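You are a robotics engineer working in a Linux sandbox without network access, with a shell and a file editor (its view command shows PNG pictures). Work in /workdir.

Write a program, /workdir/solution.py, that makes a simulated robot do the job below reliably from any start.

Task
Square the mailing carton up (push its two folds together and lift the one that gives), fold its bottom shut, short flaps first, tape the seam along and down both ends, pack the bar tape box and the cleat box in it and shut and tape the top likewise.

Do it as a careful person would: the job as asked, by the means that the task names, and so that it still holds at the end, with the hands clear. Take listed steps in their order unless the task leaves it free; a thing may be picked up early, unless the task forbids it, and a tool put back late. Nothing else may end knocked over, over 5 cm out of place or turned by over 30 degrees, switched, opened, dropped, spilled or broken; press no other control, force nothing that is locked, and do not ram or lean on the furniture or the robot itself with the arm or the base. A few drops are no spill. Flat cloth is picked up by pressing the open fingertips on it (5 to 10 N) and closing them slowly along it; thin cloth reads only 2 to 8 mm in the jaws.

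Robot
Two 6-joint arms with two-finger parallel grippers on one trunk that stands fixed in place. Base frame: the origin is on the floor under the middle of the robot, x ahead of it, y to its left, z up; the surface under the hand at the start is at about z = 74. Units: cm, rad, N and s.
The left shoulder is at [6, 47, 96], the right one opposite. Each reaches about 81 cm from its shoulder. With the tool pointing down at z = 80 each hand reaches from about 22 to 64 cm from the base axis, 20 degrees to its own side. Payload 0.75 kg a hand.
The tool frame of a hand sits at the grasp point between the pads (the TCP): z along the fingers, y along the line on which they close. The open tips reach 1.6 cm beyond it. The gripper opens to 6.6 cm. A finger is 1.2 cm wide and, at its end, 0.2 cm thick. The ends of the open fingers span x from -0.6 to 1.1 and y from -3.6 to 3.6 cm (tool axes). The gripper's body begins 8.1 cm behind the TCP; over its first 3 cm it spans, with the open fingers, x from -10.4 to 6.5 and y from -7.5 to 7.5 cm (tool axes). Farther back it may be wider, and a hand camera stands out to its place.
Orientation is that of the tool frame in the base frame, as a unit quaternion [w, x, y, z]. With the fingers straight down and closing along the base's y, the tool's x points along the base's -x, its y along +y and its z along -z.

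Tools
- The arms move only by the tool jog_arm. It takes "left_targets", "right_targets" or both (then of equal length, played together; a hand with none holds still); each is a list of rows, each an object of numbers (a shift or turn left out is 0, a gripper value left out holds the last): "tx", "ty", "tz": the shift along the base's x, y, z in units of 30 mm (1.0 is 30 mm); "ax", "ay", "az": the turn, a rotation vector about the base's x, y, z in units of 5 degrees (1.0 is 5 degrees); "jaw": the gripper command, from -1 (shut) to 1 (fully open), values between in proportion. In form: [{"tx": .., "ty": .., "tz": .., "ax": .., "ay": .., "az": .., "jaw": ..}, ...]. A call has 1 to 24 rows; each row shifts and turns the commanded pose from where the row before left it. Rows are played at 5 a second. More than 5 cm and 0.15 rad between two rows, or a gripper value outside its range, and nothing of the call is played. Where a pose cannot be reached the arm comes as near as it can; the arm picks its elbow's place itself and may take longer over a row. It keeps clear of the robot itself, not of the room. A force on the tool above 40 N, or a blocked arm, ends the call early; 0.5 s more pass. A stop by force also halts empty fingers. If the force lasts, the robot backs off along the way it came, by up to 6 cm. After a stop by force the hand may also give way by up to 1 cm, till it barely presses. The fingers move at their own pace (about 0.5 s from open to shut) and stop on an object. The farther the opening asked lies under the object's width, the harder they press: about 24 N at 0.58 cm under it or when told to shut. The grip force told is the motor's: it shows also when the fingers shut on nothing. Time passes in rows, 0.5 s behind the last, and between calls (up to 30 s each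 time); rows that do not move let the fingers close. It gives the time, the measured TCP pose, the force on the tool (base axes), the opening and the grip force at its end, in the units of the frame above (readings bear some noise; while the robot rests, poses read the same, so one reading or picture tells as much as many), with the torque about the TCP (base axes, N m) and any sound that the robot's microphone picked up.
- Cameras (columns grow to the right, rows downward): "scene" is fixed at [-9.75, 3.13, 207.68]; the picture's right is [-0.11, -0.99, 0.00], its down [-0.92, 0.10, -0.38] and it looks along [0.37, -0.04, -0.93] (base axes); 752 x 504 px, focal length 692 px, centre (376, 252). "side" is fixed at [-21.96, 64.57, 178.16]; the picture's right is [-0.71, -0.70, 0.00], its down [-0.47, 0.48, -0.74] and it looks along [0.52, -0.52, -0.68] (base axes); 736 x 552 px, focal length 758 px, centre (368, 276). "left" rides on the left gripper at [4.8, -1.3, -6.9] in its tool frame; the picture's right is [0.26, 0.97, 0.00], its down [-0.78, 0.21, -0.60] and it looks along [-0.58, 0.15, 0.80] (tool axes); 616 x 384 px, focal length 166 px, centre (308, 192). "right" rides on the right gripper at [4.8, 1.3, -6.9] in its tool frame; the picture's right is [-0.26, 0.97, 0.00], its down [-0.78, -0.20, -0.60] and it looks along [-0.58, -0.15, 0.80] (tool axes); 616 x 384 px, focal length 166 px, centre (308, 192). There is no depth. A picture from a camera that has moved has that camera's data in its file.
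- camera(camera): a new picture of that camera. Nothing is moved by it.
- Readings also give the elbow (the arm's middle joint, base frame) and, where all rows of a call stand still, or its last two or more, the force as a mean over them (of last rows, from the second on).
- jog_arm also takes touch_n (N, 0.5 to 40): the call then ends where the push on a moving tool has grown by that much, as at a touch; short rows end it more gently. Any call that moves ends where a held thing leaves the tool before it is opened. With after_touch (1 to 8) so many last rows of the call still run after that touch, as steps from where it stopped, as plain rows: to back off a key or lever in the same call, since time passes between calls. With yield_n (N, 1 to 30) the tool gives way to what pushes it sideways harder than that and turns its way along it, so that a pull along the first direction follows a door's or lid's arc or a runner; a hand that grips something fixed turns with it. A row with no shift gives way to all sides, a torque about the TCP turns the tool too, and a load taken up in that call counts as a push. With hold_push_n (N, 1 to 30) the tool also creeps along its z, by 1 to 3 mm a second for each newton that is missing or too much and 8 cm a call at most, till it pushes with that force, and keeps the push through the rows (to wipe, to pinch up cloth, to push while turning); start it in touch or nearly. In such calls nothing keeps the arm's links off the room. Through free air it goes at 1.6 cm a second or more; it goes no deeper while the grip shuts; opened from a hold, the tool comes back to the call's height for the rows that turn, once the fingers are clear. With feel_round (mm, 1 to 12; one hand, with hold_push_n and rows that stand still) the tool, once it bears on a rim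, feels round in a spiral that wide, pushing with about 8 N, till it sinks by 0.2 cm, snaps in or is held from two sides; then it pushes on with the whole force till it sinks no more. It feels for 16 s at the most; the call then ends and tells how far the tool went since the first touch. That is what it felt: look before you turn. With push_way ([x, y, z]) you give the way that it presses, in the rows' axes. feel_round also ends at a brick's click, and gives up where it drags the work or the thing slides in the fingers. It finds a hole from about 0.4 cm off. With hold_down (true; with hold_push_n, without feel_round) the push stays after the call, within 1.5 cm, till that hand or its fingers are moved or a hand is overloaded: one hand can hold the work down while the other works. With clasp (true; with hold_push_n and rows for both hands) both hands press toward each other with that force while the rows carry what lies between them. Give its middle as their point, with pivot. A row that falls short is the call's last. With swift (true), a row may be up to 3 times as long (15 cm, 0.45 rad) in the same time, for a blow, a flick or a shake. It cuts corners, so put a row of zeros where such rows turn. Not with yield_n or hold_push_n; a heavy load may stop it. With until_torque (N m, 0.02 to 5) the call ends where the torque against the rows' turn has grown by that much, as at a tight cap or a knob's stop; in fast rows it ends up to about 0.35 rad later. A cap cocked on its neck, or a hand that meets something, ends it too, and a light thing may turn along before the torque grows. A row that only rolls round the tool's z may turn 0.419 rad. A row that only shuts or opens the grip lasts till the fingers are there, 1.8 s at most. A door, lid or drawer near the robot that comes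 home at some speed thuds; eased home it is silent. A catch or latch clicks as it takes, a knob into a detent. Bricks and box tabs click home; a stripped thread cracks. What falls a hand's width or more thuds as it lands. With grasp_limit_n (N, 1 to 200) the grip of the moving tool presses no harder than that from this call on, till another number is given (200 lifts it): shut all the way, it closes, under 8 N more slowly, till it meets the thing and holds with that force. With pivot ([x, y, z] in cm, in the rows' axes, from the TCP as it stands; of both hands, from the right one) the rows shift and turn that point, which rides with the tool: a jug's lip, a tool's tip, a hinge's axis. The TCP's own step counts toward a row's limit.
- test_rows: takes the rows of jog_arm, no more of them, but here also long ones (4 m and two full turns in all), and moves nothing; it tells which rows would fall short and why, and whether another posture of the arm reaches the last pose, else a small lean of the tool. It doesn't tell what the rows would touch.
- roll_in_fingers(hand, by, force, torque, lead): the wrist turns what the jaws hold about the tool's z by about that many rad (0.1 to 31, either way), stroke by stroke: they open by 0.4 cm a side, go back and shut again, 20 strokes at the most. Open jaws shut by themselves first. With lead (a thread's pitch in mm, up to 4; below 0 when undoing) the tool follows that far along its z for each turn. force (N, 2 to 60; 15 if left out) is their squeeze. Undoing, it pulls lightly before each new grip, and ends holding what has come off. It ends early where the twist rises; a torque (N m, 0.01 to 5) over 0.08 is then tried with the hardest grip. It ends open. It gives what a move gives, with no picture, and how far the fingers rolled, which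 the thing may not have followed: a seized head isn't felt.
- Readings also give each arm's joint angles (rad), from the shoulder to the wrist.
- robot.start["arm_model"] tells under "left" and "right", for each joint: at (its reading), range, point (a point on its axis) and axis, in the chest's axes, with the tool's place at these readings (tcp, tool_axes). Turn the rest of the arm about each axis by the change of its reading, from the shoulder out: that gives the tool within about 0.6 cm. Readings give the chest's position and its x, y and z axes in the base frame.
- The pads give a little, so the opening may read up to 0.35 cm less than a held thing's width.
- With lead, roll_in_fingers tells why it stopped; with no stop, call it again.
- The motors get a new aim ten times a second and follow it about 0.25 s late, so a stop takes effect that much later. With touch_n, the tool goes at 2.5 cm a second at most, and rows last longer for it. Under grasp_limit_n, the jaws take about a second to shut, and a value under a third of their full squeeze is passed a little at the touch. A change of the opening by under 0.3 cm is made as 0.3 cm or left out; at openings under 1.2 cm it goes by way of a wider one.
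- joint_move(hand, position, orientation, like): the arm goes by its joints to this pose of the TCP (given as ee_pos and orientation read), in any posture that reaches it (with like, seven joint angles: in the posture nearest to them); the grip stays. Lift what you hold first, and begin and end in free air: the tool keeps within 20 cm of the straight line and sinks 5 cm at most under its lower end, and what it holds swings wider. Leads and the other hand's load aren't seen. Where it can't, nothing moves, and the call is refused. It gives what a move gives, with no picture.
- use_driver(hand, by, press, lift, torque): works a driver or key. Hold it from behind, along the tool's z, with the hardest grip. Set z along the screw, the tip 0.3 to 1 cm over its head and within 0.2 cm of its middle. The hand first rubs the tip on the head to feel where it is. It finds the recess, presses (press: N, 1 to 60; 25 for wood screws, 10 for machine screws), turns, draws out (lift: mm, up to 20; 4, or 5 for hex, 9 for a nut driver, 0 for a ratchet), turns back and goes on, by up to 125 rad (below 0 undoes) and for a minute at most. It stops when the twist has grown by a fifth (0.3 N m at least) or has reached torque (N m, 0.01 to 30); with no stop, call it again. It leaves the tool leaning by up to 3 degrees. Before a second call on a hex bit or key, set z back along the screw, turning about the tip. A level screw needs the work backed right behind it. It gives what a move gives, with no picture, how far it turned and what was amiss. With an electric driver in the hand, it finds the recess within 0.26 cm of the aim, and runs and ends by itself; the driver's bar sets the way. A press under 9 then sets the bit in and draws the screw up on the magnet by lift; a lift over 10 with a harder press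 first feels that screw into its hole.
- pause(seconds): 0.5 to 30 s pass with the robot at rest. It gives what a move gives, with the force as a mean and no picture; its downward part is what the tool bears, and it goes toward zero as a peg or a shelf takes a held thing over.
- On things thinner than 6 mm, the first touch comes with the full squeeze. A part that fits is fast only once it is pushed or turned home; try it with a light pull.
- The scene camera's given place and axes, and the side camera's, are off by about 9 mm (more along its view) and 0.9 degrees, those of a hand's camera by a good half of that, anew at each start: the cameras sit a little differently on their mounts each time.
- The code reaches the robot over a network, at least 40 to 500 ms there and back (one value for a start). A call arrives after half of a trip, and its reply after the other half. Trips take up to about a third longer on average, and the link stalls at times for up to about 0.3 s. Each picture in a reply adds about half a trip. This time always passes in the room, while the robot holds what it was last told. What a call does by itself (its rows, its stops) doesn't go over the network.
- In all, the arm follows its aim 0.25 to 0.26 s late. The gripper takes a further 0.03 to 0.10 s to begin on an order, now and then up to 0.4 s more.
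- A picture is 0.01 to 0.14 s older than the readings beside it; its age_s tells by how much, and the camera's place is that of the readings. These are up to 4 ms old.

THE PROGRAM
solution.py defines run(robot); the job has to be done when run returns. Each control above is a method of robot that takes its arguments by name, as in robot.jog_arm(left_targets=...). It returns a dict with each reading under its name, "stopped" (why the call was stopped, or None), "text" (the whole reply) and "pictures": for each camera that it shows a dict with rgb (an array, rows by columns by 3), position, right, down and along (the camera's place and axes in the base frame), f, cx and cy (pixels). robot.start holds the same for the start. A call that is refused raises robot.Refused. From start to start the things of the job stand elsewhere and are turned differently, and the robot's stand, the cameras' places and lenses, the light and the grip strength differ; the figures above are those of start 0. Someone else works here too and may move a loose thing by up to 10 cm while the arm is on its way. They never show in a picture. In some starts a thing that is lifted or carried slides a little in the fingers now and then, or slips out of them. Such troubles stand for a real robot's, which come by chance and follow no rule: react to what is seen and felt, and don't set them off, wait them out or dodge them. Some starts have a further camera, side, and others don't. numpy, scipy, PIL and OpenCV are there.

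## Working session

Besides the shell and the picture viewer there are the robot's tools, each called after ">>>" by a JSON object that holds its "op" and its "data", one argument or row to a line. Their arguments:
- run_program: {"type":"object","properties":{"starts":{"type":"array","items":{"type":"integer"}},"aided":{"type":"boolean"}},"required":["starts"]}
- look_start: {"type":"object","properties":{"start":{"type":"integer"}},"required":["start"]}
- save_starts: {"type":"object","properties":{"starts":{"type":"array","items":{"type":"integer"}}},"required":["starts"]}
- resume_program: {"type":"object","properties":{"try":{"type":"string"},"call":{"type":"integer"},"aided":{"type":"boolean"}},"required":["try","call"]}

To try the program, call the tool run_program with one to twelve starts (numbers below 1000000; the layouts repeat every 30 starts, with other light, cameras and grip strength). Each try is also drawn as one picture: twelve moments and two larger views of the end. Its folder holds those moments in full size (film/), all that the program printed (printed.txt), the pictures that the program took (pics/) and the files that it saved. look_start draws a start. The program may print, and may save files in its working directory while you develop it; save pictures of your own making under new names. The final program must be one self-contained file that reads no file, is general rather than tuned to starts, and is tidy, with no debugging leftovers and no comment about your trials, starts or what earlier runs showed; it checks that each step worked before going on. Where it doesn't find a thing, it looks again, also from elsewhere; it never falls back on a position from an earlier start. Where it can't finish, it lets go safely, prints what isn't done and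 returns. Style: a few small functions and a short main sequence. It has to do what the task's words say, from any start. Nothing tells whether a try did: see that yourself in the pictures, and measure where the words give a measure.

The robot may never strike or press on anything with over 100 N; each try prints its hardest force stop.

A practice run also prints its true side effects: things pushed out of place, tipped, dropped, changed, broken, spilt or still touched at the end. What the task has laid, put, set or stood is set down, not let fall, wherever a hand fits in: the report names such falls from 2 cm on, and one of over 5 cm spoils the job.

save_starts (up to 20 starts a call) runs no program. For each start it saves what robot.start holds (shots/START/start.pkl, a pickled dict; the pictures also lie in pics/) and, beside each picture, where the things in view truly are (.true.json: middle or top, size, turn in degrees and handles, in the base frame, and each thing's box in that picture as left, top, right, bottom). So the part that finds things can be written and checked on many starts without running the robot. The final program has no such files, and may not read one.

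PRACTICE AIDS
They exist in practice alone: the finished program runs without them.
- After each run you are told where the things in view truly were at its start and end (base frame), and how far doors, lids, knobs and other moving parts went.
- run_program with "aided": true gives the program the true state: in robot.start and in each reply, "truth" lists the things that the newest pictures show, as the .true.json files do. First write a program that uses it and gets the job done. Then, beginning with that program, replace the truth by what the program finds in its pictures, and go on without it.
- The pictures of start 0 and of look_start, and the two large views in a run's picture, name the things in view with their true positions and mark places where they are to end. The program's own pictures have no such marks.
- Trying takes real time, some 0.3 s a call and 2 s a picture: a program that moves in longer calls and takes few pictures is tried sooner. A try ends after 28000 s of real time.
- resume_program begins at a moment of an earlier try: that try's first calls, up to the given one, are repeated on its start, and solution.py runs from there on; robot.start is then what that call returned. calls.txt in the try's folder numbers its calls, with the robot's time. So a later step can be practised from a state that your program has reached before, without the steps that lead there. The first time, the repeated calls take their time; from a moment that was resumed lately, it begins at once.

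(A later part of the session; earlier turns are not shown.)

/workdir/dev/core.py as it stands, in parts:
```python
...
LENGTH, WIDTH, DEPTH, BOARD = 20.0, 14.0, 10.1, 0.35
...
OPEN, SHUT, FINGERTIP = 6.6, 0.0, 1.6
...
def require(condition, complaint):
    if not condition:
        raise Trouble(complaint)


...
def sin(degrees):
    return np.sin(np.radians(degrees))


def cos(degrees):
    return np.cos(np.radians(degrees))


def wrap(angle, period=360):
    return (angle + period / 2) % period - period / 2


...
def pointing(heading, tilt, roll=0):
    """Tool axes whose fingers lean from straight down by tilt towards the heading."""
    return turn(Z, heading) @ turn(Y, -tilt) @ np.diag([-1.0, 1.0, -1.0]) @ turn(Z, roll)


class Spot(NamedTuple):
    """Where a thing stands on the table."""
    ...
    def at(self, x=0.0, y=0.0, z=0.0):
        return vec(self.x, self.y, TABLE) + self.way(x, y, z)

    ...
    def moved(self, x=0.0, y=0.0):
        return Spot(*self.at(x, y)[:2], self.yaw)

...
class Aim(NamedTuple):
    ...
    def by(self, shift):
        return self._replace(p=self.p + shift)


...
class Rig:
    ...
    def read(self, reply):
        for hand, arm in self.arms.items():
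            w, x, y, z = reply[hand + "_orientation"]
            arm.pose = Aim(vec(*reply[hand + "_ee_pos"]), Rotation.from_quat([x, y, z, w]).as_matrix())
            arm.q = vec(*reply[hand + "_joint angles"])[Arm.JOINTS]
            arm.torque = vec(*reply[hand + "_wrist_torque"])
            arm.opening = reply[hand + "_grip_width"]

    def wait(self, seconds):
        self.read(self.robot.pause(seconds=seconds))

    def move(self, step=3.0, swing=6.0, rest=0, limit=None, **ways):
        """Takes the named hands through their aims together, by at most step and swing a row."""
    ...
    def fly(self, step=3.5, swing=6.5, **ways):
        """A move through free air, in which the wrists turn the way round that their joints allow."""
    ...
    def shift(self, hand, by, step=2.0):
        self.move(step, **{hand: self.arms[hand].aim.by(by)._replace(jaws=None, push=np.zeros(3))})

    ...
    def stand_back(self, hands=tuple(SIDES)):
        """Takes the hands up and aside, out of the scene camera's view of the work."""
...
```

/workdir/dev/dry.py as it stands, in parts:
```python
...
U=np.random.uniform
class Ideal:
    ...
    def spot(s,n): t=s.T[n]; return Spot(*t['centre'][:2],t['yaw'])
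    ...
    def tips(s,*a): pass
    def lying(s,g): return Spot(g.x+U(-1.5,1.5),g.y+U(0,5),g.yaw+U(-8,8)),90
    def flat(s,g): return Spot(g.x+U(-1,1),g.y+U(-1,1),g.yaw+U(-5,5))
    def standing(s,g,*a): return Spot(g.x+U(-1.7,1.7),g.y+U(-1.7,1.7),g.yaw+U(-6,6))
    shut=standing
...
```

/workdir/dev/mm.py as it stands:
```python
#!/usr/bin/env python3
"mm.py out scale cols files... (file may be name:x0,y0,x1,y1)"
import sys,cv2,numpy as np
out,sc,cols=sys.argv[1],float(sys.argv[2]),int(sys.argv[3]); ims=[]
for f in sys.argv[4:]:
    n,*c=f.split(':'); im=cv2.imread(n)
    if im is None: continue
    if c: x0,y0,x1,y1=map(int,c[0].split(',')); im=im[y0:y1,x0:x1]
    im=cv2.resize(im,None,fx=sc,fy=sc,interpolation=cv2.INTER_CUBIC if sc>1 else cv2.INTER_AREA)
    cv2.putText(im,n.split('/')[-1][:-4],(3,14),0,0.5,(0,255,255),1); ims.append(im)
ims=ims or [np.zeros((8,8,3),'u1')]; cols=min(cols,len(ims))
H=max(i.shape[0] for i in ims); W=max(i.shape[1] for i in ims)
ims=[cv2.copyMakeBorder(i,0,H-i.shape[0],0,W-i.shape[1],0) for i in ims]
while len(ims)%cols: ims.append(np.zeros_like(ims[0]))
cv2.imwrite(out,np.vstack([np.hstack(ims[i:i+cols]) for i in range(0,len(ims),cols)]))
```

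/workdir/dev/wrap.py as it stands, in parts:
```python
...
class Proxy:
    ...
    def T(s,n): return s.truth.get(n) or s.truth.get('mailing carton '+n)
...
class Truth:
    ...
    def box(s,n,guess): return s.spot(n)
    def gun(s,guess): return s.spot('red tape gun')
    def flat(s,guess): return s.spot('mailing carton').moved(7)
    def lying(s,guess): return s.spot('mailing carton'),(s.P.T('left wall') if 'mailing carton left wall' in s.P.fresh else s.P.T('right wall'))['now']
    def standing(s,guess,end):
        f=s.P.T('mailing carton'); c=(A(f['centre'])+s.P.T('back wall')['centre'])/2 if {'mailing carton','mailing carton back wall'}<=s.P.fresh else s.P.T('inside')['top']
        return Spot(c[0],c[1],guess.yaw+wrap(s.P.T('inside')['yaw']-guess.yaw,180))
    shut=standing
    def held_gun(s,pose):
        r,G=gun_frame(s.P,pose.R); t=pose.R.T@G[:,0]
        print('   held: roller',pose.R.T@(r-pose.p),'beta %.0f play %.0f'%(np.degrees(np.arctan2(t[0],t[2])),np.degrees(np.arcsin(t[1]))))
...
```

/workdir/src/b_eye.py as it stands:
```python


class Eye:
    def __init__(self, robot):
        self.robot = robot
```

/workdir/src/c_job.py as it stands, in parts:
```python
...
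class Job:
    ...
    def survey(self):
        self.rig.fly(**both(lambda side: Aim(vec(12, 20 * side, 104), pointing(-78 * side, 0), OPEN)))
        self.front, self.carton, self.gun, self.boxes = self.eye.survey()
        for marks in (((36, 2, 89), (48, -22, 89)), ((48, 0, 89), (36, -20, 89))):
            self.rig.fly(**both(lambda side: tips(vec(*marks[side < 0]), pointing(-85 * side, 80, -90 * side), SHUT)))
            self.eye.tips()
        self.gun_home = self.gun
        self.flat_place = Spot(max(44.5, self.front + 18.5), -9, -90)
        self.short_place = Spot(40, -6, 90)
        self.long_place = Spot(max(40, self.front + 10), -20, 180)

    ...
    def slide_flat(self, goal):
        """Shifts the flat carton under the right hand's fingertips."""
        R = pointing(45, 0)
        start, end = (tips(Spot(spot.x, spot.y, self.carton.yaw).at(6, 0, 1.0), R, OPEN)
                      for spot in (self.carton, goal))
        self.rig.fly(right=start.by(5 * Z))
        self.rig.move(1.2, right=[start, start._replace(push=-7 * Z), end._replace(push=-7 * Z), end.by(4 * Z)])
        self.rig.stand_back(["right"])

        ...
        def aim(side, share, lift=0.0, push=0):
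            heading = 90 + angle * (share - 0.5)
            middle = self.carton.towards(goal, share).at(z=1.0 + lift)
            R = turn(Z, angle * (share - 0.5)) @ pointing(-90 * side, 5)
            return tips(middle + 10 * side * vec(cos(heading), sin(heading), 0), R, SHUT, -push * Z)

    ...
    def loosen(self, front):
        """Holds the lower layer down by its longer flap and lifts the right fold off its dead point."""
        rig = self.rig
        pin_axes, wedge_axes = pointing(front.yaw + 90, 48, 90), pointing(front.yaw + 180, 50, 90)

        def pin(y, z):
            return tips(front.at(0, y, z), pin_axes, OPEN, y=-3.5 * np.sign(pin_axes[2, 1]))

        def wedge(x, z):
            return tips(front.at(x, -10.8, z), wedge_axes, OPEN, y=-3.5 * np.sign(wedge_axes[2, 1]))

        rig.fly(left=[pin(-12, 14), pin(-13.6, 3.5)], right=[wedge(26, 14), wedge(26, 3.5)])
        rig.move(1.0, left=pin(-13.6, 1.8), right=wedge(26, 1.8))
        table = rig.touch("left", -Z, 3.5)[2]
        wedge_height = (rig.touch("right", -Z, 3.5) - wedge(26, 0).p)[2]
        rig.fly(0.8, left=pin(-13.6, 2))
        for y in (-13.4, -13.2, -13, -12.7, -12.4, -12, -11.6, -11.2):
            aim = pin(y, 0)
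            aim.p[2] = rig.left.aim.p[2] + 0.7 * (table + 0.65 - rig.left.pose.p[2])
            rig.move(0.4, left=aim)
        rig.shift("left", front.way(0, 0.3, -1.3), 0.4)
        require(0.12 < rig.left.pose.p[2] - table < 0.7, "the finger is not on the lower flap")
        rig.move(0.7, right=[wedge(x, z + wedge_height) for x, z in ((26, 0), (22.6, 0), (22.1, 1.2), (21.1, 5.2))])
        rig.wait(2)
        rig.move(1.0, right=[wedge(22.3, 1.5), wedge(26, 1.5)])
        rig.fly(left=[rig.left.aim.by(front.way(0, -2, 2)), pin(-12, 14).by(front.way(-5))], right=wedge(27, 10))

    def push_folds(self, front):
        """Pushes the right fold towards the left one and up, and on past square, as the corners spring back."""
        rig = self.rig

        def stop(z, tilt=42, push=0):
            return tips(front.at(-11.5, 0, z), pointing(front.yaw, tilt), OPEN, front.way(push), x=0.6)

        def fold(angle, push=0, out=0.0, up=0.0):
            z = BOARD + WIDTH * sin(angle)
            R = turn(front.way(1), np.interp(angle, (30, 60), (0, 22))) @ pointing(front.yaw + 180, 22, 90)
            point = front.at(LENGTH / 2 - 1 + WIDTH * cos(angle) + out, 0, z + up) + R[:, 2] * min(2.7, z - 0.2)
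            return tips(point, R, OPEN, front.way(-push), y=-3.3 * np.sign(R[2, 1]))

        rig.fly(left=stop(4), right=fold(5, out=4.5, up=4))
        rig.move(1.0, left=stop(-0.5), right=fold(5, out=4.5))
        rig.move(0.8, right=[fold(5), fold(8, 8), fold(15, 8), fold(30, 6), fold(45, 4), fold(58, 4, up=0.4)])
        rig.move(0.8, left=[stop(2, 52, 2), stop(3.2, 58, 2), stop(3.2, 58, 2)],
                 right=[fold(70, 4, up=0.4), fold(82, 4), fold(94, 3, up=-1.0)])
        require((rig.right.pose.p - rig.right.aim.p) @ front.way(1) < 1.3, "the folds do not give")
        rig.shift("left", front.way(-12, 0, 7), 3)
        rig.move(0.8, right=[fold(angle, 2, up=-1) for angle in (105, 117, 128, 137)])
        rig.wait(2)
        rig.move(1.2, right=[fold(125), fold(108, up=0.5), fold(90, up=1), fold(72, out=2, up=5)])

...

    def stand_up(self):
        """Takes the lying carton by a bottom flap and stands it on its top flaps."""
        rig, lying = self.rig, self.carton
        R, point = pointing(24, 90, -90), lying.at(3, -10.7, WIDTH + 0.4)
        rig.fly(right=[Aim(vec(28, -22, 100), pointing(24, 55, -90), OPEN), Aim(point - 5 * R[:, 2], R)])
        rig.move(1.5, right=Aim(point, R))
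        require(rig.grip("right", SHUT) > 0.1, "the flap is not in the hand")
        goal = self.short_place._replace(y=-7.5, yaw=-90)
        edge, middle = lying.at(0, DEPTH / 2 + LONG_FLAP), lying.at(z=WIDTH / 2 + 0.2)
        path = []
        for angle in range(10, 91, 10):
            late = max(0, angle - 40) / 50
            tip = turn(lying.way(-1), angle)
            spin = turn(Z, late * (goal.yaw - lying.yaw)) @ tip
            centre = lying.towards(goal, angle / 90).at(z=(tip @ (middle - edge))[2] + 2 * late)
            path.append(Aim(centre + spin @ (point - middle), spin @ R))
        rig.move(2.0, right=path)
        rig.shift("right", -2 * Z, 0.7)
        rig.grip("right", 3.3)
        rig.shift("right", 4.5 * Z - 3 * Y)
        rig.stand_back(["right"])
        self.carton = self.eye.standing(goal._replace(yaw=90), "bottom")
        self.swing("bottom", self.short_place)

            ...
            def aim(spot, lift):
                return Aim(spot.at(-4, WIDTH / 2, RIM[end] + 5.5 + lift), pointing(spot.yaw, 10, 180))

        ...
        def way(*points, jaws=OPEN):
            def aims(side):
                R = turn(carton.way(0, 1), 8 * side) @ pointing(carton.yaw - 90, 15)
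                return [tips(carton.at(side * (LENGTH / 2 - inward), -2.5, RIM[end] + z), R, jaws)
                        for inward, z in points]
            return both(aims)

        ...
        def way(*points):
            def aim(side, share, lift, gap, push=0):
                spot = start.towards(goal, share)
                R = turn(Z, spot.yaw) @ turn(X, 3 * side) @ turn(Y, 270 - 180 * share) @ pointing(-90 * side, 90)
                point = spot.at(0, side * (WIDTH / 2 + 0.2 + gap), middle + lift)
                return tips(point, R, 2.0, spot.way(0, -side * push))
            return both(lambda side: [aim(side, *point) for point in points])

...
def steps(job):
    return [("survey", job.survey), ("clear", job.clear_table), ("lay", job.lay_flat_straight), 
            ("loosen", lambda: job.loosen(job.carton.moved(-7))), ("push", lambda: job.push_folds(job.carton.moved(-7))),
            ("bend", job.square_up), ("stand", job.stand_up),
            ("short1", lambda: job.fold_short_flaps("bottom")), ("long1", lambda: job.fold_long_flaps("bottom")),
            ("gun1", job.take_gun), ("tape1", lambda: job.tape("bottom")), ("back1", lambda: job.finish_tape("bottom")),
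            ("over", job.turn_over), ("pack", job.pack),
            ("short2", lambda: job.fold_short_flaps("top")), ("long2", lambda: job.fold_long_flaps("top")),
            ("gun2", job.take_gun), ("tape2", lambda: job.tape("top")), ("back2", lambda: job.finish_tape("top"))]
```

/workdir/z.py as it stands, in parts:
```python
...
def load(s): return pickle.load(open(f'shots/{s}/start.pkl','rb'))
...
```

```bash
cd /workdir && for s in 0 9 2; do echo "--- $s"; grep "loosen\|push_folds" runs/079_start$s/moves.txt | cut -c1-210 | grep -v "loosen:45[0-9] L" ; done; python3 dev/mm.py m.png 1 2 runs/079_start0/trouble.png runs/079_start9/trouble.png; ls runs/079_start0/film | head -20
```

```text
--- 0
#66 loosen:449 L [30.2 -2.4 80.2] d[-0.2  0.5 -1. ] F[-0. -0.  2.] T[0.12 0.01 0.06] w6.61 R [ 35.1 -27.8  81.2] d[-0.  -0.3 -0. ] F[ 2. -2.  4.] T[-0.01  0.1   0.08] w6.55
#76 loosen:452 R [ 35.  -27.5  79. ] d[-0.1  0.  -0.1] F[-3. -2.  4.] T[0.05 0.1  0.06] w6.55
#77 loosen:452 R [ 35.  -27.5  78.7] d[-0.1  0.  -0. ] F[-4. -1.  4.] T[0.04 0.06 0.07] w6.55
#78 loosen:452 R [ 34.9 -27.5  78.3] d[-0.1  0.  -0.1] F[-4. -2.  4.] T[0.05 0.11 0.06] w6.55
#79 loosen:452 R [ 34.9 -27.5  78.1] d[-0.1  0.   0. ] F[-4. -1.  5.] T[0.05 0.12 0.13] w6.55
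#80 loosen:452 R [ 34.9 -27.5  77.8] d[-0.1  0.   0. ] F[-4. -2.  4.] T[0.08 0.1  0.08] w6.55
#81 loosen:452 R [ 34.9 -27.5  77.5] d[-0.1  0.   0. ] F[-4. -2.  4.] T[0.02 0.14 0.09] w6.55
#82 loosen:452 R [ 34.9 -27.5  77.3] d[-0.1  0.   0.1] F[-6. -3.  9.] T[-0.17  0.13 -0.01] w6.53
#83 loosen:452 R [ 34.9 -27.5  77.2] d[-0.1 -0.   0.3] F[-6. -5. 14.] T[-0.43  0.21  0.01] w6.44
#84 loosen:452 R [ 34.9 -27.6  77.2] d[-0.1 -0.1  0.6] F[-8. -8. 21.] T[-0.68  0.42  0.  ] w6.35
#95 loosen:460 R [ 34.6 -23.   82. ] d[ 0.  -0.4 -0.5] F[ 5. -0. -8.] T[-0.02 -0.12 -0.1 ] w6.61
#97 loosen:462 R [ 35.  -27.4  79.3] d[-0.1  0.1  0.1] F[ 3.  2. -4.] T[-0.1   0.01 -0.17] w6.55
#98 loosen:463 L [31.7  1.8 91.9] d[ 0.3 -0.4  0.2] F[ 2. -9. -3.] T[-0.14 -0.05 -0.06] w6.61 R [ 35.2 -28.4  87.6] d[-0.   0.1 -0.1] F[-0.  0. -6.] T[ 0.01 -0.13 -0.05] w6.55
#99 push_folds:478 L [40.9 10.8 80.2] d[-0.5  0.2  0.6] F[ 2. -0.  3.] T[-0.02  0.08 -0.07] w6.61 R [ 45.6 -25.9  80.7] d[-0.1 -0.2 -0.3] F[-7. -3.  2.] T[ 0.04 -0.1   0.  ] w6.55
#100 push_folds:479 L [41.5 10.5 76. ] d[ 0.2 -0.2  0.9] F[-12.  13.  18.] T[ 0.18 -0.35  0.29] w6.47 R [ 45.8 -25.7  77.2] d[0.  0.  0.2] F[ 0. -1.  2.] T[-0.01  0.06  0.03] w6.55
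#102 push_folds:480 R [ 45.3 -14.6  87.7] d[ 1.  -0.3  0.9] F[ 8. -3.  4.] T[0.59 0.32 0.04] w6.61
#103 push_folds:481 L [42.8 13.  78.1] d[ 1.6  1.9 -0.5] F[ 1. 13.  4.] T[ 0.03 -0.08  0.32] w6.61 R [46.8 -8.4 89.8] d[ 3.6 -2.5  2.3] F[ -7. -27.  19.] T[1.32 0.3  1.1 ] w6.64
--- 9
#62 loosen:449 L [30.8 -2.4 80.3] d[-0.3  0.5 -0.9] F[-0.  0.  2.] T[0.07 0.07 0.08] w6.59 R [ 35.4 -27.7  80.9] d[-0.3 -0.2 -0.3] F[-1. -1.  3.] T[0.05 0.15 0.06] w6.59
#71 loosen:452 R [ 36.  -27.5  79.1] d[ 0.2  0.  -0. ] F[-1. -1.  3.] T[0.08 0.16 0.06] w6.59
#72 loosen:452 R [ 36.1 -27.4  78.9] d[0.1 0.  0.1] F[-1. -0.  3.] T[0.07 0.17 0.05] w6.59
#73 loosen:452 R [ 36.  -27.4  78.6] d[0.1 0.  0.2] F[-2. -2.  4.] T[0.03 0.12 0.03] w6.59
#74 loosen:452 R [ 35.9 -27.5  78.2] d[-0.   0.   0.1] F[-2. -1.  3.] T[0.06 0.14 0.07] w6.59
#75 loosen:452 R [ 35.9 -27.5  77.9] d[-0.1  0.   0.1] F[-3. -1.  4.] T[0.07 0.1  0.03] w6.59
#76 loosen:452 R [ 35.8 -27.5  77.6] d[-0.1  0.   0. ] F[-4. -2.  4.] T[0.04 0.12 0.06] w6.59
#77 loosen:452 R [ 35.8 -27.5  77.5] d[-0.1 -0.   0.2] F[-7. -4. 11.] T[-0.38  0.11 -0.14] w6.55
#78 loosen:452 R [ 35.8 -27.5  77.4] d[-0.1 -0.1  0.5] F[-9. -7. 17.] T[-0.59  0.23 -0.09] w6.48
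#89 loosen:460 R [ 35.3 -23.1  82.4] d[ 0.2 -0.5 -0.2] F[ 5. -1. -7.] T[-0.12 -0.22 -0.07] w6.59
#91 loosen:462 R [ 35.6 -27.4  79.4] d[-0.1  0.1  0.1] F[ 5.  2. -5.] T[-0.07 -0.01 -0.16] w6.59
#92 loosen:463 L [32.4  1.7 92.3] d[ 0.3 -0.5  0.6] F[ 3. -9. -2.] T[-0.13 -0.02 -0.07] w6.59 R [ 35.9 -28.5  87.8] d[0. 0. 0.] F[ 1.  1. -5.] T[-0.06 -0.03  0.07] w6.59
#93 push_folds:478 L [41.5 10.9 79.8] d[-0.4  0.3  0.3] F[ 2. -1.  3.] T[0.05 0.02 0.01] w6.59 R [ 46.1 -25.9  80.6] d[-0.3 -0.2 -0.4] F[-8. -3.  2.] T[0.04 0.08 0.13] w6.59
#94 push_folds:479 L [42.1 10.7 75.8] d[0.2 0.1 0.7] F[-13.  13.  20.] T[ 0.27 -0.35  0.41] w6.48 R [ 46.3 -25.6  77.2] d[-0.   0.1  0.2] F[-6. -2.  4.] T[-0.07  0.13 -0.01] w6.59
#96 push_folds:480 R [ 45.1 -13.8  87.1] d[0.2 0.5 0.2] F[ 8.  2. -1.] T[0.11 0.1  0.04] w6.59
#97 push_folds:481 L [42.7 11.7 78.6] d[0.8 0.7 0.1] F[1. 7. 7.] T[0.21 0.11 0.12] w6.59 R [45.9 -7.8 87.6] d[ 2.  -1.8  0.1] F[ -5. -21.   7.] T[0.4  0.19 0.44] w6.59
--- 2
#66 loosen:449 L [31.4 -1.5 80.3] d[ 0.1  0.5 -0.9] F[ 2. -1.  3.] T[0.12 0.08 0.07] w6.6 R [ 33.6 -27.1  81.1] d[-0.1 -0.1 -0.1] F[-0. -0.  3.] T[0.11 0.15 0.02] w6.58
#75 loosen:452 R [ 33.8 -26.9  79.1] d[-0.  0. -0.] F[-4. -1.  4.] T[ 0.01  0.09 -0.02] w6.58
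#76 loosen:452 R [ 33.7 -26.9  78.8] d[-0.1  0.   0.1] F[-4. -1.  4.] T[0.06 0.07 0.  ] w6.58
#77 loosen:452 R [ 33.7 -26.9  78.6] d[-0.1 -0.   0.1] F[-4. -2.  7.] T[-0.17  0.16 -0.09] w6.55
#78 loosen:452 R [ 33.7 -27.   78.5] d[-0.1 -0.1  0.4] F[-6. -5. 14.] T[-0.52  0.15 -0.09] w6.47
#79 loosen:452 R [ 33.7 -27.   78.5] d[-0.1 -0.1  0.6] F[-10.  -9.  23.] T[-0.96  0.25 -0.13] w6.37
#90 loosen:460 R [ 33.8 -22.7  83.3] d[ 0.2 -0.6 -0.4] F[-2. -3. -8.] T[-0.14 -0.13 -0.07] w6.6
#92 loosen:462 R [ 33.8 -27.   79.3] d[-0.  -0.   0.1] F[ 5.  2. -6.] T[-0.11  0.07 -0.15] w6.58
#93 loosen:463 L [32.7  2.6 92. ] d[ 0.  -0.5  0.3] F[  2. -10.  -2.] T[-0.11 -0.03 -0.03] w6.6 R [ 33.8 -28.   87.7] d[ 0. -0. -0.] F[ 0.  1. -5.] T[ 0.12 -0.03  0.05] w6.58
#94 push_folds:478 L [43.  10.7 80. ] d[-0.3  0.2  0.4] F[ 1. -1.  3.] T[ 0.    0.04 -0.04] w6.6 R [ 44.4 -26.3  80.7] d[-0.2 -0.3 -0.3] F[-6. -2.  2.] T[0.02 0.08 0.09] w6.58
#95 push_folds:479 L [43.2 10.7 76.3] d[-0.   0.1  1.2] F[-17.  21.  25.] T[ 0.38  0.89 -0.47] w6.6 R [ 44.5 -26.   77.1] d[-0.1  0.   0.1] F[-5. -2.  4.] T[-0.05  0.13 -0.03] w6.58
#97 push_folds:480 R [ 44.7 -14.8  87. ] d[ 0.6 -0.2  0.2] F[ 8. -1.  1.] T[ 0.23  0.19 -0.27] w6.6
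#98 push_folds:481 L [43.7 11.4 78.5] d[ 0.5  0.5 -0.1] F[3. 1. 2.] T[ 0.22 -0.03  0.07] w6.6 R [43.8 -6.  87.4] d[ 0.   0.2 -0.1] F[-6. -9.  2.] T[-0.03 -0.08  0.06] w6.58
#99 push_folds:484 L [43.  22.7 85.6] d[ 0.1 -0.2  0.1] F[ 6. -2. -5.] T[ 0.04 -0.1   0.09] w6.6
#100 push_folds:485 R [45.6  2.2 85. ] d[ 2.1 -0.9  1.9] F[ -8. -19.  18.] T[-0.65 -0.01 -0.07] w6.6
#102 push_folds:487 R [ 44.2 -13.3  92.4] d[ 0.1  0.1 -0.4] F[ 6.  7. -1.] T[ 0.03 -0.1  -0.09] w6.58
00_0s.png
01_11s.png
02_24s.png
03_49s.png
04_65s.png
05_80s.png
06_102s.png
07_119s.png
08_140s.png
09_165s.png
10_198s.png
11_225s.png[ WARN:0@0.007] global loadsave.cpp:275 findDecoder imread_('runs/079_start0/trouble.png'): can't open/read file: check file path/integrity
[ WARN:0@0.007] global loadsave.cpp:275 findDecoder imread_('runs/079_start9/trouble.png'): can't open/read file: check file path/integrity
```

View /workdir/m.png

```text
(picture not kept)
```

```bash
cd /workdir && sed -i "/if hasattr(robot,'dry'): return/d" dev/wrap.py && ls runs/079_start0/ | tr '\n' ' ' | cut -c1-300; python3 -c "
import cv2;print(cv2.imread('runs/079_start0/film/11_225s.png').shape, cv2.imread('runs/079_start0/film.png').shape)"; python3 dev/mm.py m.png 1 2 runs/079_start0/film/11_225s.png runs/079_start9/film/11*.png
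```

```text
002_survey_side.pk 002_survey_side.png 003_survey_scene.pk 003_survey_scene.png 005_tips_side.pk 005_tips_side.png 006_tips_scene.pk 006_tips_scene.png 008_tips_side.pk 008_tips_side.png 009_tips_scene.pk 009_tips_scene.png 012_box.pk 012_box.png 014_box.pk 014_box.png 022_box.pk 022_box.png 024_box
(400, 640, 3) (1000, 1280, 3)
```

View /workdir/m.png

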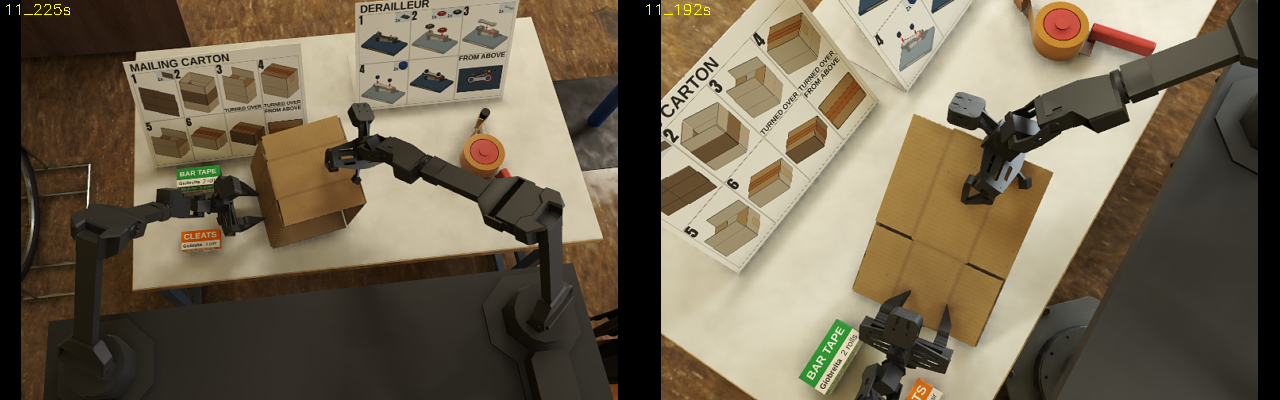

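```bash
cd /workdir && python3 - <<'E'
p='src/c_job.py'; s=open(p).read()
def sub(a,b):
    global s
    assert s.count(a)==1,(s.count(a),a); s=s.replace(a,b)
def block(a,b,new):
    global s
    i=s.index(a); j=s.index(b,i); s=s[:i]+new+s[j:]
sub("max(44.5, self.front + 18.5)","max(44.5, self.front + 16)")
sub(".at(6, 0, 1.0), R, OPEN)",".at(2.5, 0, 1.0), R, OPEN)")
sub('''        self.rig.move(1.2, right=[start, start._replace(push=-7 * Z), end._replace(push=-7 * Z), end.by(4 * Z)])
''','''        drag = 3 * (end.p - start.p) / np.linalg.norm(end.p - start.p) - 7 * Z
        self.rig.move(1.2, right=[start, start._replace(push=-7 * Z), end._replace(push=drag), end.by(4 * Z)])
''')
sub('''        rig.move(0.7, right=[wedge(x, z + wedge_height) for x, z in ((26, 0), (22.6, 0), (22.1, 1.2), (21.1, 5.2))])
        rig.wait(2)
        rig.move(1.0, right=[wedge(22.3, 1.5), wedge(26, 1.5)])
        rig.fly(left=[rig.left.aim.by(front.way(0, -2, 2)), pin(-12, 14).by(front.way(-5))], right=wedge(27, 10))
''','''        rig.move(0.7, right=[wedge(x, z + wedge_height) for x, z in ((26, 0), (22.6, 0), (22.1, 1.2), (21.4, 4.2))])
        rig.shift("left", front.way(-3.8, 0.5, -1.3), 0.7)
        rig.move(0.7, right=[wedge(20.4, 6.7 + wedge_height), wedge(19.0, 8.7 + wedge_height)])
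        rig.wait(2)
        rig.move(1.0, right=[wedge(21.5, 3.5), wedge(27, 3)])
        rig.fly(left=[rig.left.aim.by(front.way(0, -2.5, 3.5)), pin(-13, 14).by(front.way(-8))], right=wedge(28, 10))
''')
block('    def push_folds(self, front):','    def stand_up(self):','''    def left_stop(self, front, z, tilt, push=0):
        """The left hand's aim with its fingertips against the left fold."""
        return tips(front.at(-LENGTH / 2 - 1, 0, z), pointing(front.yaw, tilt), OPEN, front.way(push), x=0.6)

    def push_folds(self, front, start):
        """Pushes the right fold towards the left one, and lifts it as it gives."""
        rig, R = self.rig, pointing(front.yaw + 180, 12)

        def fold(angle, push=0, out=0.0, up=0.0):
            radius = np.interp(angle, (65, 90), (WIDTH, WIDTH - 2.5))
            x = LENGTH / 2 + radius * cos(angle) - np.interp(angle, (65, 90), (0.5, -0.4))
            return tips(front.at(x + out, 0, max(1.5, WIDTH * sin(angle) - 3) + up), R, OPEN, front.way(-push), x=-0.6)

        rig.fly(left=self.left_stop(front, 4, 42), right=fold(start, out=3, up=5))
        rig.move(1.0, left=self.left_stop(front, 0, 42), right=fold(start, out=3))
        rig.move(0.8, right=[fold(start)] + [fold(angle, 5) for angle in np.linspace(start, 55, 4)])
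        rig.move(0.8, left=[self.left_stop(front, z, tilt, 3) for z, tilt in ((2, 54), (3, 62), (3.8, 68), (3.8, 68))],
                 right=[fold(angle, 4) for angle in (68, 80, 92, 108)])
        rig.wait(2)
        rig.move(1.2, right=[fold(90), fold(70), fold(50, out=2), fold(50, out=2, up=7)])
        rig.shift("left", front.way(-4, 0, 4))

    def overbend(self, front, start):
        """Draws the upper wall on past square under the fingertips, as the corners spring back."""
        rig, R = self.rig, pointing(front.yaw + 180, 3)

        def top(angle, down=0, up=0.0):
            point = front.at(LENGTH / 2 - 3 + WIDTH * cos(angle), -2.5, BOARD + WIDTH * sin(angle) + up)
            return tips(point, R, 3.3, front.way(-down * max(0, 0.35 + cos(angle)), 0, -down))

        rig.fly(left=self.left_stop(front, 4, 58), right=top(start, up=4))
        rig.move(1.0, left=self.left_stop(front, 2.5, 58), right=top(start))
        rig.move(0.8, right=[top(angle, 7) for angle in np.linspace(start, 86, 4)])
        rig.shift("left", front.way(-12, 0, 7), 3)
        rig.move(0.8, right=[top(98, 7), top(110, 6), top(122, 5), top(135, 4)])
        rig.wait(2)
        rig.move(1.0, right=[top(120), top(105, up=0.5), top(95, up=3)])

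    def bend(self):
        front, angle = self.eye.lying(self.carton)
        if angle < 9:
            self.loosen(front)
        elif angle < 52:
            self.push_folds(front, angle)
        elif angle < 78:
            self.overbend(front, angle)
        self.rig.stand_back()
        self.carton = front

    def square_up(self):
        self.carton, angle = self.eye.lying(self.carton)
        require(abs(angle - 90) < 15, "the carton is not square")

''')
sub('''            ("loosen", lambda: job.loosen(job.carton.moved(-7))), ("push", lambda: job.push_folds(job.carton.moved(-7))),
            ("bend", job.square_up),''','''            ("loosen", job.bend), ("push", job.bend), ("bend", job.bend), ("square", job.square_up),''')
open(p,'w').write(s)
p='dev/wrap.py'; s=open(p).read()
sub("    def gun(s,guess): return s.spot('red tape gun')","""    def gun(s,guess):
        if not s.P.T('red tape gun'):
            import glob,json
            n=int(os.getcwd().split('start')[-1])%30
            for f in glob.glob(f'/workdir/shots/{n}/pics/*.true.json'):
                for t in json.load(open(f))['things']:
                    if t['name']=='red tape gun': return Spot(*t['centre'][:2],t['yaw'])
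            return Spot(45,-55,15)
        return s.spot('red tape gun')""")
sub("(s.P.T('left wall') if 'mailing carton left wall' in s.P.fresh else s.P.T('right wall'))['now']","next(abs(k-s.P.T(w+' wall')['now']) for w,k in(('left',0),('right',0),('back',180)) if f'mailing carton {w} wall' in s.P.fresh)")
open(p,'w').write(s)
p='dev/dry.py'; s=open(p).read()
sub("    def lying(s,g): return Spot(g.x+U(-1.5,1.5),g.y+U(0,5),g.yaw+U(-8,8)),90","""    k=0
    def lying(s,g):
        s.k+=1; return (g.moved(-7) if s.k==1 else Spot(g.x+U(-.7,.7),g.y+U(0,1.5),g.yaw+U(-4,4))),(2,16,60,90)[s.k-1]""")
open(p,'w').write(s)
E
python3 dev/dry.py 0 2 5 9 13 20 2>&1 | cut -c1-170; cat runs/079_start9/ck_loosen.n runs/079_start0/ck_loosen.n
```

```text
0 TROUBLE pack a way is out of the arm's reach [('pack', 744), ('pack_box', 737), ('move', 248), ('rows', 190), ('req', 48)]
0 dry done 169 calls 1791 rows
2 TROUBLE bend a way is out of the arm's reach [('bend', 513), ('overbend', 502), ('move', 248), ('rows', 190), ('req', 48)]
2 dry done 63 calls 613 rows
5 TROUBLE bend a way is out of the arm's reach [('bend', 513), ('overbend', 502), ('move', 248), ('rows', 190), ('req', 48)]
5 dry done 56 calls 488 rows
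9 warn ('fold_long_flaps:608', 'left') [ 36.54 -18.6   77.74] [ 1.14  1.19  0.69 -0.04  0.5   0.05] 0.0 0.0
9 dry done 228 calls 2509 rows
13 TROUBLE bend a way is out of the arm's reach [('bend', 513), ('overbend', 502), ('move', 248), ('rows', 190), ('req', 48)]
13 dry done 63 calls 613 rows
20 TROUBLE bend a way is out of the arm's reach [('bend', 513), ('overbend', 502), ('move', 248), ('rows', 190), ('req', 48)]
20 dry done 62 calls 614 rows
6165
```

```bash
cd /workdir && cat > dev/ed.py <<'E'
class Ed:
    def __init__(s,p): s.p='/workdir/'+p; s.s=open(s.p).read()
    def sub(s,a,b):
        assert s.s.count(a)==1,(s.s.count(a),a); s.s=s.s.replace(a,b); open(s.p,'w').write(s.s)
    def block(s,a,b,new):
        assert s.s.count(a)==1,(s.s.count(a),a); i=s.s.index(a); j=s.s.index(b,i+1) if b else len(s.s); s.s=s.s[:i]+new+s.s[j:]; open(s.p,'w').write(s.s)
J=Ed('src/c_job.py'); B=Ed('src/a_base.py'); V=Ed('src/b_eye.py'); W=Ed('dev/wrap.py'); D=Ed('dev/dry.py')
E
PYTHONPATH=dev python3 - <<'E'
from ed import *
J.sub('''        rig, R = self.rig, pointing(front.yaw + 180, 3)

        def top(angle, down=0, up=0.0):
            point = front.at(LENGTH / 2 - 3 + WIDTH * cos(angle), -2.5, BOARD + WIDTH * sin(angle) + up)
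            return tips(point, R, 3.3, front.way(-down * max(0, 0.35 + cos(angle)), 0, -down))

        rig.fly(left=self.left_stop(front, 4, 58), right=top(start, up=4))
        rig.move(1.0, left=self.left_stop(front, 2.5, 58), right=top(start))
        rig.move(0.8, right=[top(angle, 7) for angle in np.linspace(start, 86, 4)])
''','''        rig, R = self.rig, pointing(front.yaw + 180, 3)
        place = front.moved(max(0, front.y + 8))

        def top(angle, down=0, up=0.0):
            point = place.at(LENGTH / 2 - 3 + WIDTH * cos(angle), -2.5, BOARD + WIDTH * sin(angle) + up)
            return tips(point, R, 3.3, front.way(-down * max(0, 0.35 + cos(angle)), 0, -down))

        rig.fly(left=self.left_stop(front.moved(-1), 4, 42), right=top(start, up=4))
        rig.move(1.2, left=[self.left_stop(front.moved(-1), 0.6, 42), self.left_stop(place.moved(0.7), 0.6, 42, 1)])
        rig.move(1.0, right=[top(start), top(start, 7)])
        rig.move(0.8, left=[self.left_stop(place.moved(1), z, tilt, 1) for z, tilt in ((1.5, 50), (2.5, 58))],
                 right=[top((start + 86) / 2, 7), top(86, 7)])
''')
D.sub("Spot(g.x+U(-.7,.7),g.y+U(0,1.5),g.yaw+U(-4,4)))","Spot(g.x+U(-.7,.7),g.y+U(0,1.5) if s.k<4 else -7,g.yaw+U(-4,4)))")
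E
python3 dev/dry.py 0 2 5 9 13 20 2>&1 | cut -c1-170; dev/prep from=079_start9:loosen to=short1 watch=push_folds,overbend
```

```text
0 dry done 230 calls 2490 rows
2 warn ('fold_long_flaps:611', 'left') [ 37.32 -19.11  77.53] [ 1.13  1.22  0.56 -0.02  0.57  0.03] 3.0 0.0
2 warn ('tape:689', 'left') [ 38.48 -19.15  81.  ] [ 1.12  1.2   0.6  -0.01  0.55  0.01] 0.0 0.0
2 dry done 238 calls 2564 rows
5 dry done 231 calls 2451 rows
9 TROUBLE tape1 a way is out of the arm's reach [('<lambda>', 757), ('tape', 689), ('move', 248), ('rows', 190), ('req', 48)]
9 warn ('fold_long_flaps:611', 'left') [ 39.94 -19.16  85.41] [ 1.09  1.22  0.28  0.03  0.82 -0.04] 3.6 0.0
9 dry done 113 calls 1162 rows
13 TROUBLE over a place is out of the arm's reach [('turn_over', 720), ('fly', 276), ('posture', 162), ('req', 48)]
13 dry done 142 calls 1492 rows
20 warn ('fold_long_flaps:611', 'left') [ 40.38 -16.45  77.79] [ 1.06  1.18  0.71  0.09  0.49 -0.13] 0.0 0.0
20 dry done 229 calls 2520 rows
resume 079_start9 call 61
```

>>> {"op": "resume_program", "data": {
  "try": "079_start9",
  "call": 61,
  "aided": true
}}

```text
start 9: the program ran to its end; ended at 215 s after 65 calls; force stops 0; side effects: none; picture: runs/080_start9/film.png
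truly, at the start (base frame, cm): mailing carton middle [43.7, -9.6, 74.2], turned -48.0 degrees; bar tape box middle [52.0, 12.0, 76.5], turned -90.0 degrees; mailing carton inside top [40.4, -12.6, 81.3], turned -48.0 degrees; cleat box middle [41.8, 11.4, 75.5], turned -82.0 degrees; mailing carton left bottom flap middle [35.6, -13.0, 74.8], turned to 0.0 degrees (shut 90.0, open 0.0); mailing carton front bottom flap middle [37.3, -15.5, 74.2], turned to 0.0 degrees (shut 90.0, open 0.0); mailing carton left wall middle [41.7, -7.4, 74.8], turned to 2.0 degrees (shut 90.0, open 0.0); mailing carton back bottom flap middle [46.7, -25.8, 75.1], turned to 0.0 degrees (shut 90.0, open 0.0); mailing carton back wall middle [53.1, -20.0, 75.1], turned to 178.0 degrees (shut 90.0, open 0.0); mailing carton left top flap middle [47.8, -1.9, 74.8], turned to 0.0 degrees (shut 90.0, open 0.0); mailing carton front top flap middle [50.1, -3.8, 74.2], turned to 0.0 degrees (shut 90.0, open 0.0); mailing carton back top flap middle [59.5, -14.2, 75.1], turned to 0.0 degrees (shut 90.0, open 0.0); red tape gun middle [46.1, -50.5, 76.9], turned 11.0 degrees
truly, at the end (base frame, cm): mailing carton middle [41.5, 9.2, 74.2], turned -93.0 degrees; bar tape box middle [51.8, 27.0, 76.5], turned -89.0 degrees; mailing carton inside top [37.1, 9.4, 81.3], turned -93.0 degrees; cleat box middle [35.4, 27.2, 75.5], turned -89.0 degrees; mailing carton left bottom flap middle [33.4, 12.6, 74.9], turned to -0.7 degrees (shut 90.0, open 0.0); mailing carton front bottom flap middle [32.9, 9.6, 74.2], turned to 1.1 degrees (shut 90.0, open 0.0); mailing carton right bottom flap middle [32.4, -7.4, 74.5], turned to 0.9 degrees (shut 90.0, open 0.0); mailing carton left wall middle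 [41.7, 12.2, 74.8], turned to 2.2 degrees (shut 90.0, open 0.0); mailing carton back bottom flap middle [32.2, -4.3, 75.1], turned to -0.5 degrees (shut 90.0, open 0.0); mailing carton right wall middle [40.6, -7.8, 74.4], turned to 2.2 degrees (shut 90.0, open 0.0); mailing carton back wall middle [40.8, -4.8, 75.1], turned to 177.8 degrees (shut 90.0, open 0.0); mailing carton left top flap middle [49.9, 11.8, 74.9], turned to -1.0 degrees (shut 90.0, open 0.0); mailing carton front top flap middle [50.1, 8.7, 74.2], turned to 0.8 degrees (shut 90.0, open 0.0); mailing carton right top flap middle [48.9, -8.2, 74.5], turned to 0.5 degrees (shut 90.0, open 0.0); mailing carton back top flap middle [49.4, -5.2, 75.1], turned to -0.6 degrees (shut 90.0, open 0.0); red tape gun middle [46.1, -50.5, 76.9], turned 11.0 degrees
truly, parts that move: mailing carton left bottom flap turns from 90 (shut) to 0 (open) degrees: 0 at the start, -0.7 to 0.3 on the way, -0.7 at the end; mailing carton front bottom flap turns from 90 (shut) to 0 (open) degrees: 0 at the start, -0.1 to 1.1 on the way, 1.1 at the end; mailing carton left wall turns from 90 (shut) to 0 (open) degrees: 2 at the start, 2 to 17.3 on the way, 2.2 at the end; mailing carton back bottom flap turns from 90 (shut) to 0 (open) degrees: 0 at the start, -0.9 to 0 on the way, -0.5 at the end; mailing carton back wall turns from 90 (shut) to 0 (open) degrees: 178 at the start, 162.7 to 178 on the way, 177.8 at the end; mailing carton left top flap turns from 90 (shut) to 0 (open) degrees: 0 at the start, -1 to 0 on the way, -1 at the end; mailing carton front top flap turns from 90 (shut) to 0 (open) degrees: 0 at the start, 0 to 0.8 on the way, 0.8 at the end; mailing carton back top flap turns from 90 (shut) to 0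 (open) degrees: 0 at the start, -0.6 to 0 on the way, -0.6 at the end
```

```bash
cd /workdir && d=$(dev/last); cut -c1-230 $d/log.txt
```

```text
== loosen 61 t 135.6 real 0
  see 62 lying ((43.4, -1.4, -83.0), 2.0) box [43.4, -1.4, 74.2] yaw -83 tilt 0 wall 2.0 b:0,?,0,0 t:0,0,0,0
== push 97 t 186.3 real 61
  see 98 lying ((41.5, 9.2, -93.0), 2.2) box [41.5, 9.2, 74.2] yaw -93 tilt 0 wall 2.2 b:-1,?,1,-1 t:0,0,0,0
SHORT left  row 19 (row 19: the arm would meet the robot's body; short by 2.1 cm and 0.0 rad)
SHORT left  row 1 (row 1: the arm would meet the robot's body; short by 0.8 cm and 0.017 rad)
SHORT left  row 1 (row 1: the arm would meet the robot's body; short by 0.7 cm and 0.0 rad)
TROUBLE push the finger is not on the lower flap [('bend', 512), ('loosen', 460), ('require', 38)]
box [41.5, 9.2, 74.2] yaw -93 tilt 0 wall 2.2 b:-1,?,1,-0 t:-1,0,1,-1
end 126 real 90
```

```bash
cd /workdir; d=$(dev/last); grep "loosen" $d/moves.txt | cut -c1-210 | head -38; sed -n 440,468p dev/core.py
```

```text
#63 loosen:450 L [30.8 -2.5 80.4] d[-0.3  0.4 -0.8] F[ 0. -0.  3.] T[0.09 0.06 0.01] w6.59 R [ 35.7 -27.7  81. ] d[-0.  -0.2 -0.2] F[ 1. -1.  3.] T[0.03 0.13 0.05] w6.59
#64 loosen:451 L [31.  -2.9 79.3] d[ 0.   0.  -0.2] F[-2. 10.  4.] T[0.12 0.05 0.07] w6.59 R [ 35.6 -27.6  79.4] d[-0.1 -0.  -0.1] F[-6. -1.  3.] T[ 0.13  0.06 -0.02] w6.59
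#65 loosen:452 L [31.  -3.  79.1] d[ 0.  -0.1 -0. ] F[-1.  8.  4.] T[0.1  0.08 0.07] w6.59
#66 loosen:452 L [31.  -3.  78.6] d[-0.   0.  -0.1] F[-2.  7.  4.] T[0.1  0.06 0.05] w6.59
#67 loosen:452 L [31.  -2.9 78.4] d[-0.  0. -0.] F[-1.  9.  4.] T[0.11 0.07 0.04] w6.59
#68 loosen:452 L [31.  -3.  78.1] d[-0.   0.  -0.1] F[-2.  9.  4.] T[0.1  0.06 0.05] w6.59
#69 loosen:452 L [31.  -3.  77.9] d[-0.1 -0.   0. ] F[-3.  9.  4.] T[0.12 0.15 0.01] w6.59
#70 loosen:452 L [31.  -3.  77.9] d[-0.1 -0.   0.3] F[-4. 12.  9.] T[ 0.12  0.32 -0.12] w6.55
#71 loosen:452 L [31.  -3.  77.9] d[-0.1 -0.   0.6] F[-5. 14. 11.] T[ 0.2   0.41 -0.15] w6.52
#72 loosen:453 R [ 35.7 -27.4  79.1] d[-0.   0.1  0. ] F[-3. -1.  3.] T[0.07 0.14 0.04] w6.59
#73 loosen:453 R [ 35.6 -27.4  78.8] d[-0.1 -0.   0. ] F[-3. -2.  3.] T[0.07 0.13 0.05] w6.59
#74 loosen:453 R [ 35.6 -27.4  78.4] d[-0.1 -0.  -0.1] F[-3. -2.  4.] T[0.03 0.11 0.05] w6.59
#75 loosen:453 R [ 35.5 -27.5  78.1] d[-0.2 -0.  -0.1] F[-5. -1.  4.] T[0.05 0.15 0.05] w6.59
#76 loosen:453 R [ 35.5 -27.4  77.8] d[-0.2 -0.  -0.1] F[-6. -1.  4.] T[0.12 0.12 0.07] w6.59
#77 loosen:453 R [ 35.5 -27.5  77.5] d[-0.2 -0.  -0.1] F[-5. -1.  5.] T[0.08 0.15 0.06] w6.59
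#78 loosen:453 R [ 35.5 -27.5  77.5] d[-0.2 -0.   0.2] F[-7. -5. 12.] T[-0.42  0.12 -0.08] w6.55
#79 loosen:453 R [ 35.5 -27.5  77.4] d[-0.2 -0.1  0.4] F[-9. -8. 20.] T[-0.65  0.21 -0.14] w6.44
#80 loosen:453 R [ 35.5 -27.6  77.4] d[-0.2 -0.1  0.7] F[-11. -10.  24.] T[-0.8   0.24 -0.09] w6.41
#81 loosen:454 L [30.9 -2.6 78.9] d[-0.1  0.3 -0.8] F[ 1. -6. -5.] T[-0.15 -0.04 -0.09] w6.59
#82 loosen:458 L [31.5 -3.2 79.3] d[ 0.2 -0.3  0.6] F[-2.  6.  3.] T[0.07 0.03 0.12] w6.59
#83 loosen:458 L [31.6 -3.1 78.7] d[ 0.1 -0.3  0.6] F[-2.  8.  4.] T[0.14 0.06 0.07] w6.59
#84 loosen:458 L [31.8 -3.1 78.6] d[ 0.2 -0.2  0.6] F[-3.  8.  4.] T[0.08 0.11 0.09] w6.59
#85 loosen:458 L [32.1 -3.  78.6] d[ 0.2 -0.2  0.6] F[-3.  8.  3.] T[0.06 0.03 0.11] w6.59
#86 loosen:458 L [32.4 -2.9 78.6] d[ 0.2 -0.2  0.7] F[-2.  9.  4.] T[0.01 0.07 0.14] w6.59
#87 loosen:458 L [32.7 -2.9 78.5] d[ 0.1 -0.2  0.6] F[-3.  7.  3.] T[0.01 0.07 0.19] w6.59
#88 loosen:458 L [33.1 -2.8 78.5] d[ 0.  -0.1  0.6] F[-2.  7.  3.] T[-0.01  0.05  0.21] w6.59
#89 loosen:458 L [33.5 -2.8 78.5] d[ 0.1 -0.2  0.6] F[-3. 10.  5.] T[-0.03  0.07  0.21] w6.59
#90 loosen:459 L [33.8 -3.1 78.2] d[ 0.1 -0.5  1.6] F[-6. 10. 11.] T[0.32 0.18 0.04] w6.52
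#91 loosen:461 R [ 35.4 -23.6  81.2] d[ 0.2 -0.7 -0.4] F[ 6. -2. -7.] T[-0.15 -0.22 -0.08] w6.59
#92 loosen:462 L [33.6 -0.6 78.2] d[-0.2 -1.9  2.9] F[  1. -11.   7.] T[-0.05  0.11  0.14] w6.52
#93 loosen:463 R [ 34.8 -20.6  85.8] d[-0.1 -0.1 -0.3] F[-1. -2. -5.] T[ 0.14 -0.05  0.09] w6.59
#95 loosen:465 R [ 35.6 -28.5  80.6] d[-0.2 -0.  -0.1] F[0. 2. 2.] T[-0.06  0.   -0.2 ] w6.59
#96 loosen:466 L [30.8  4.6 92.2] d[ 0.2 -0.5  0.5] F[ 2. -7. -4.] T[-0.15 -0.01 -0.1 ] w6.59 R [ 35.9 -29.5  87.5] d[-0.1  0.  -0.2] F[-1.  0. -6.] T[-0.05 -0.11 -0.04] w6.59
#99 loosen:450 L [29.6 10.  82.6] d[0.6 0.2 1.4] F[ 0. -1.  4.] T[0.11 0.   0.06] w6.59 R [ 29.1 -15.5  80.9] d[-0.3 -0.3 -0.3] F[-1. -2.  4.] T[-0.12  0.02 -0.06] w6.59
#100 loosen:451 L [29.6 10.  82.6] d[0.6 0.2 3.1] F[ 2. -2.  3.] T[ 0.16 -0.02  0.09] w6.59 R [ 29.1 -15.4  80.5] d[-0.3 -0.2  1. ] F[-5. -3.  4.] T[-0.12  0.03 -0.04] w6.59
#101 loosen:452 L [29.6 10.  82.5] d[0.5 0.2 3.5] F[-0. -1.  4.] T[0.07 0.   0.01] w6.59
#102 loosen:452 L [29.6 10.  82.5] d[-0.   0.   0.3] F[ 1. -0.  4.] T[ 0.08  0.07 -0.02] w6.59
#103 loosen:452 L [29.6 10.  82.5] d[-0.   0.   0.6] F[1. 0. 2.] T[ 0.07  0.03 -0.01] w6.59
        """Holds the lower layer down by its longer flap and lifts the right fold off its dead point."""
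        rig = self.rig
        pin_axes, wedge_axes = pointing(front.yaw + 90, 48, 90), pointing(front.yaw + 180, 50, 90)

        def pin(y, z):
            return tips(front.at(0, y, z), pin_axes, OPEN, y=-3.5 * np.sign(pin_axes[2, 1]))

        def wedge(x, z):
            return tips(front.at(x, -10.8, z), wedge_axes, OPEN, y=-3.5 * np.sign(wedge_axes[2, 1]))

        rig.fly(left=[pin(-12, 14), pin(-13.6, 3.5)], right=[wedge(26, 14), wedge(26, 3.5)])
        rig.move(1.0, left=pin(-13.6, 1.8), right=wedge(26, 1.8))
        table = rig.touch("left", -Z, 3.5)[2]
        wedge_height = (rig.touch("right", -Z, 3.5) - wedge(26, 0).p)[2]
        rig.fly(0.8, left=pin(-13.6, 2))
        for y in (-13.4, -13.2, -13, -12.7, -12.4, -12, -11.6, -11.2):
            aim = pin(y, 0)
            aim.p[2] = rig.left.aim.p[2] + 0.7 * (table + 0.65 - rig.left.pose.p[2])
            rig.move(0.4, left=aim)
        rig.shift("left", front.way(0, 0.3, -1.3), 0.4)
        require(0.12 < rig.left.pose.p[2] - table < 0.7, "the finger is not on the lower flap")
        rig.move(0.7, right=[wedge(x, z + wedge_height) for x, z in ((26, 0), (22.6, 0), (22.1, 1.2), (21.4, 4.2))])
        rig.shift("left", front.way(-3.8, 0.5, -1.3), 0.7)
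        rig.move(0.7, right=[wedge(20.4, 6.7 + wedge_height), wedge(19.0, 8.7 + wedge_height)])
        rig.wait(2)
        rig.move(1.0, right=[wedge(21.5, 3.5), wedge(27, 3)])
        rig.fly(left=[rig.left.aim.by(front.way(0, -2.5, 3.5)), pin(-13, 14).by(front.way(-8))], right=wedge(28, 10))

    def left_stop(self, front, z, tilt, push=0):
```

```bash
cd /workdir && PYTHONPATH=dev python3 - <<'E'
from ed import *
J.sub("front.at(0, y, z), pin_axes","front.at(-3.5, y, z), pin_axes")
J.sub('''        rig.move(0.7, right=[wedge(x, z + wedge_height) for x, z in ((26, 0), (22.6, 0), (22.1, 1.2), (21.4, 4.2))])
        rig.shift("left", front.way(-3.8, 0.5, -1.3), 0.7)
        rig.move(0.7, right=[wedge(20.4, 6.7 + wedge_height), wedge(19.0, 8.7 + wedge_height)])
''','''        rig.shift("left", front.way(0, 0.3, -1.5), 0.7)
        rig.move(0.7, right=[wedge(x, z + wedge_height) for x, z in ((26, 0), (22.6, 0), (22.1, 1.2), (21.1, 5.2), (19.4, 8.2))])
''')
J.sub("pin(-13, 14).by(front.way(-8))","pin(-12, 14).by(front.way(-3))")
E
dev/prep from=079_start9:loosen to=short1 watch=push_folds,overbend
```

```text
resume 079_start9 call 61
```

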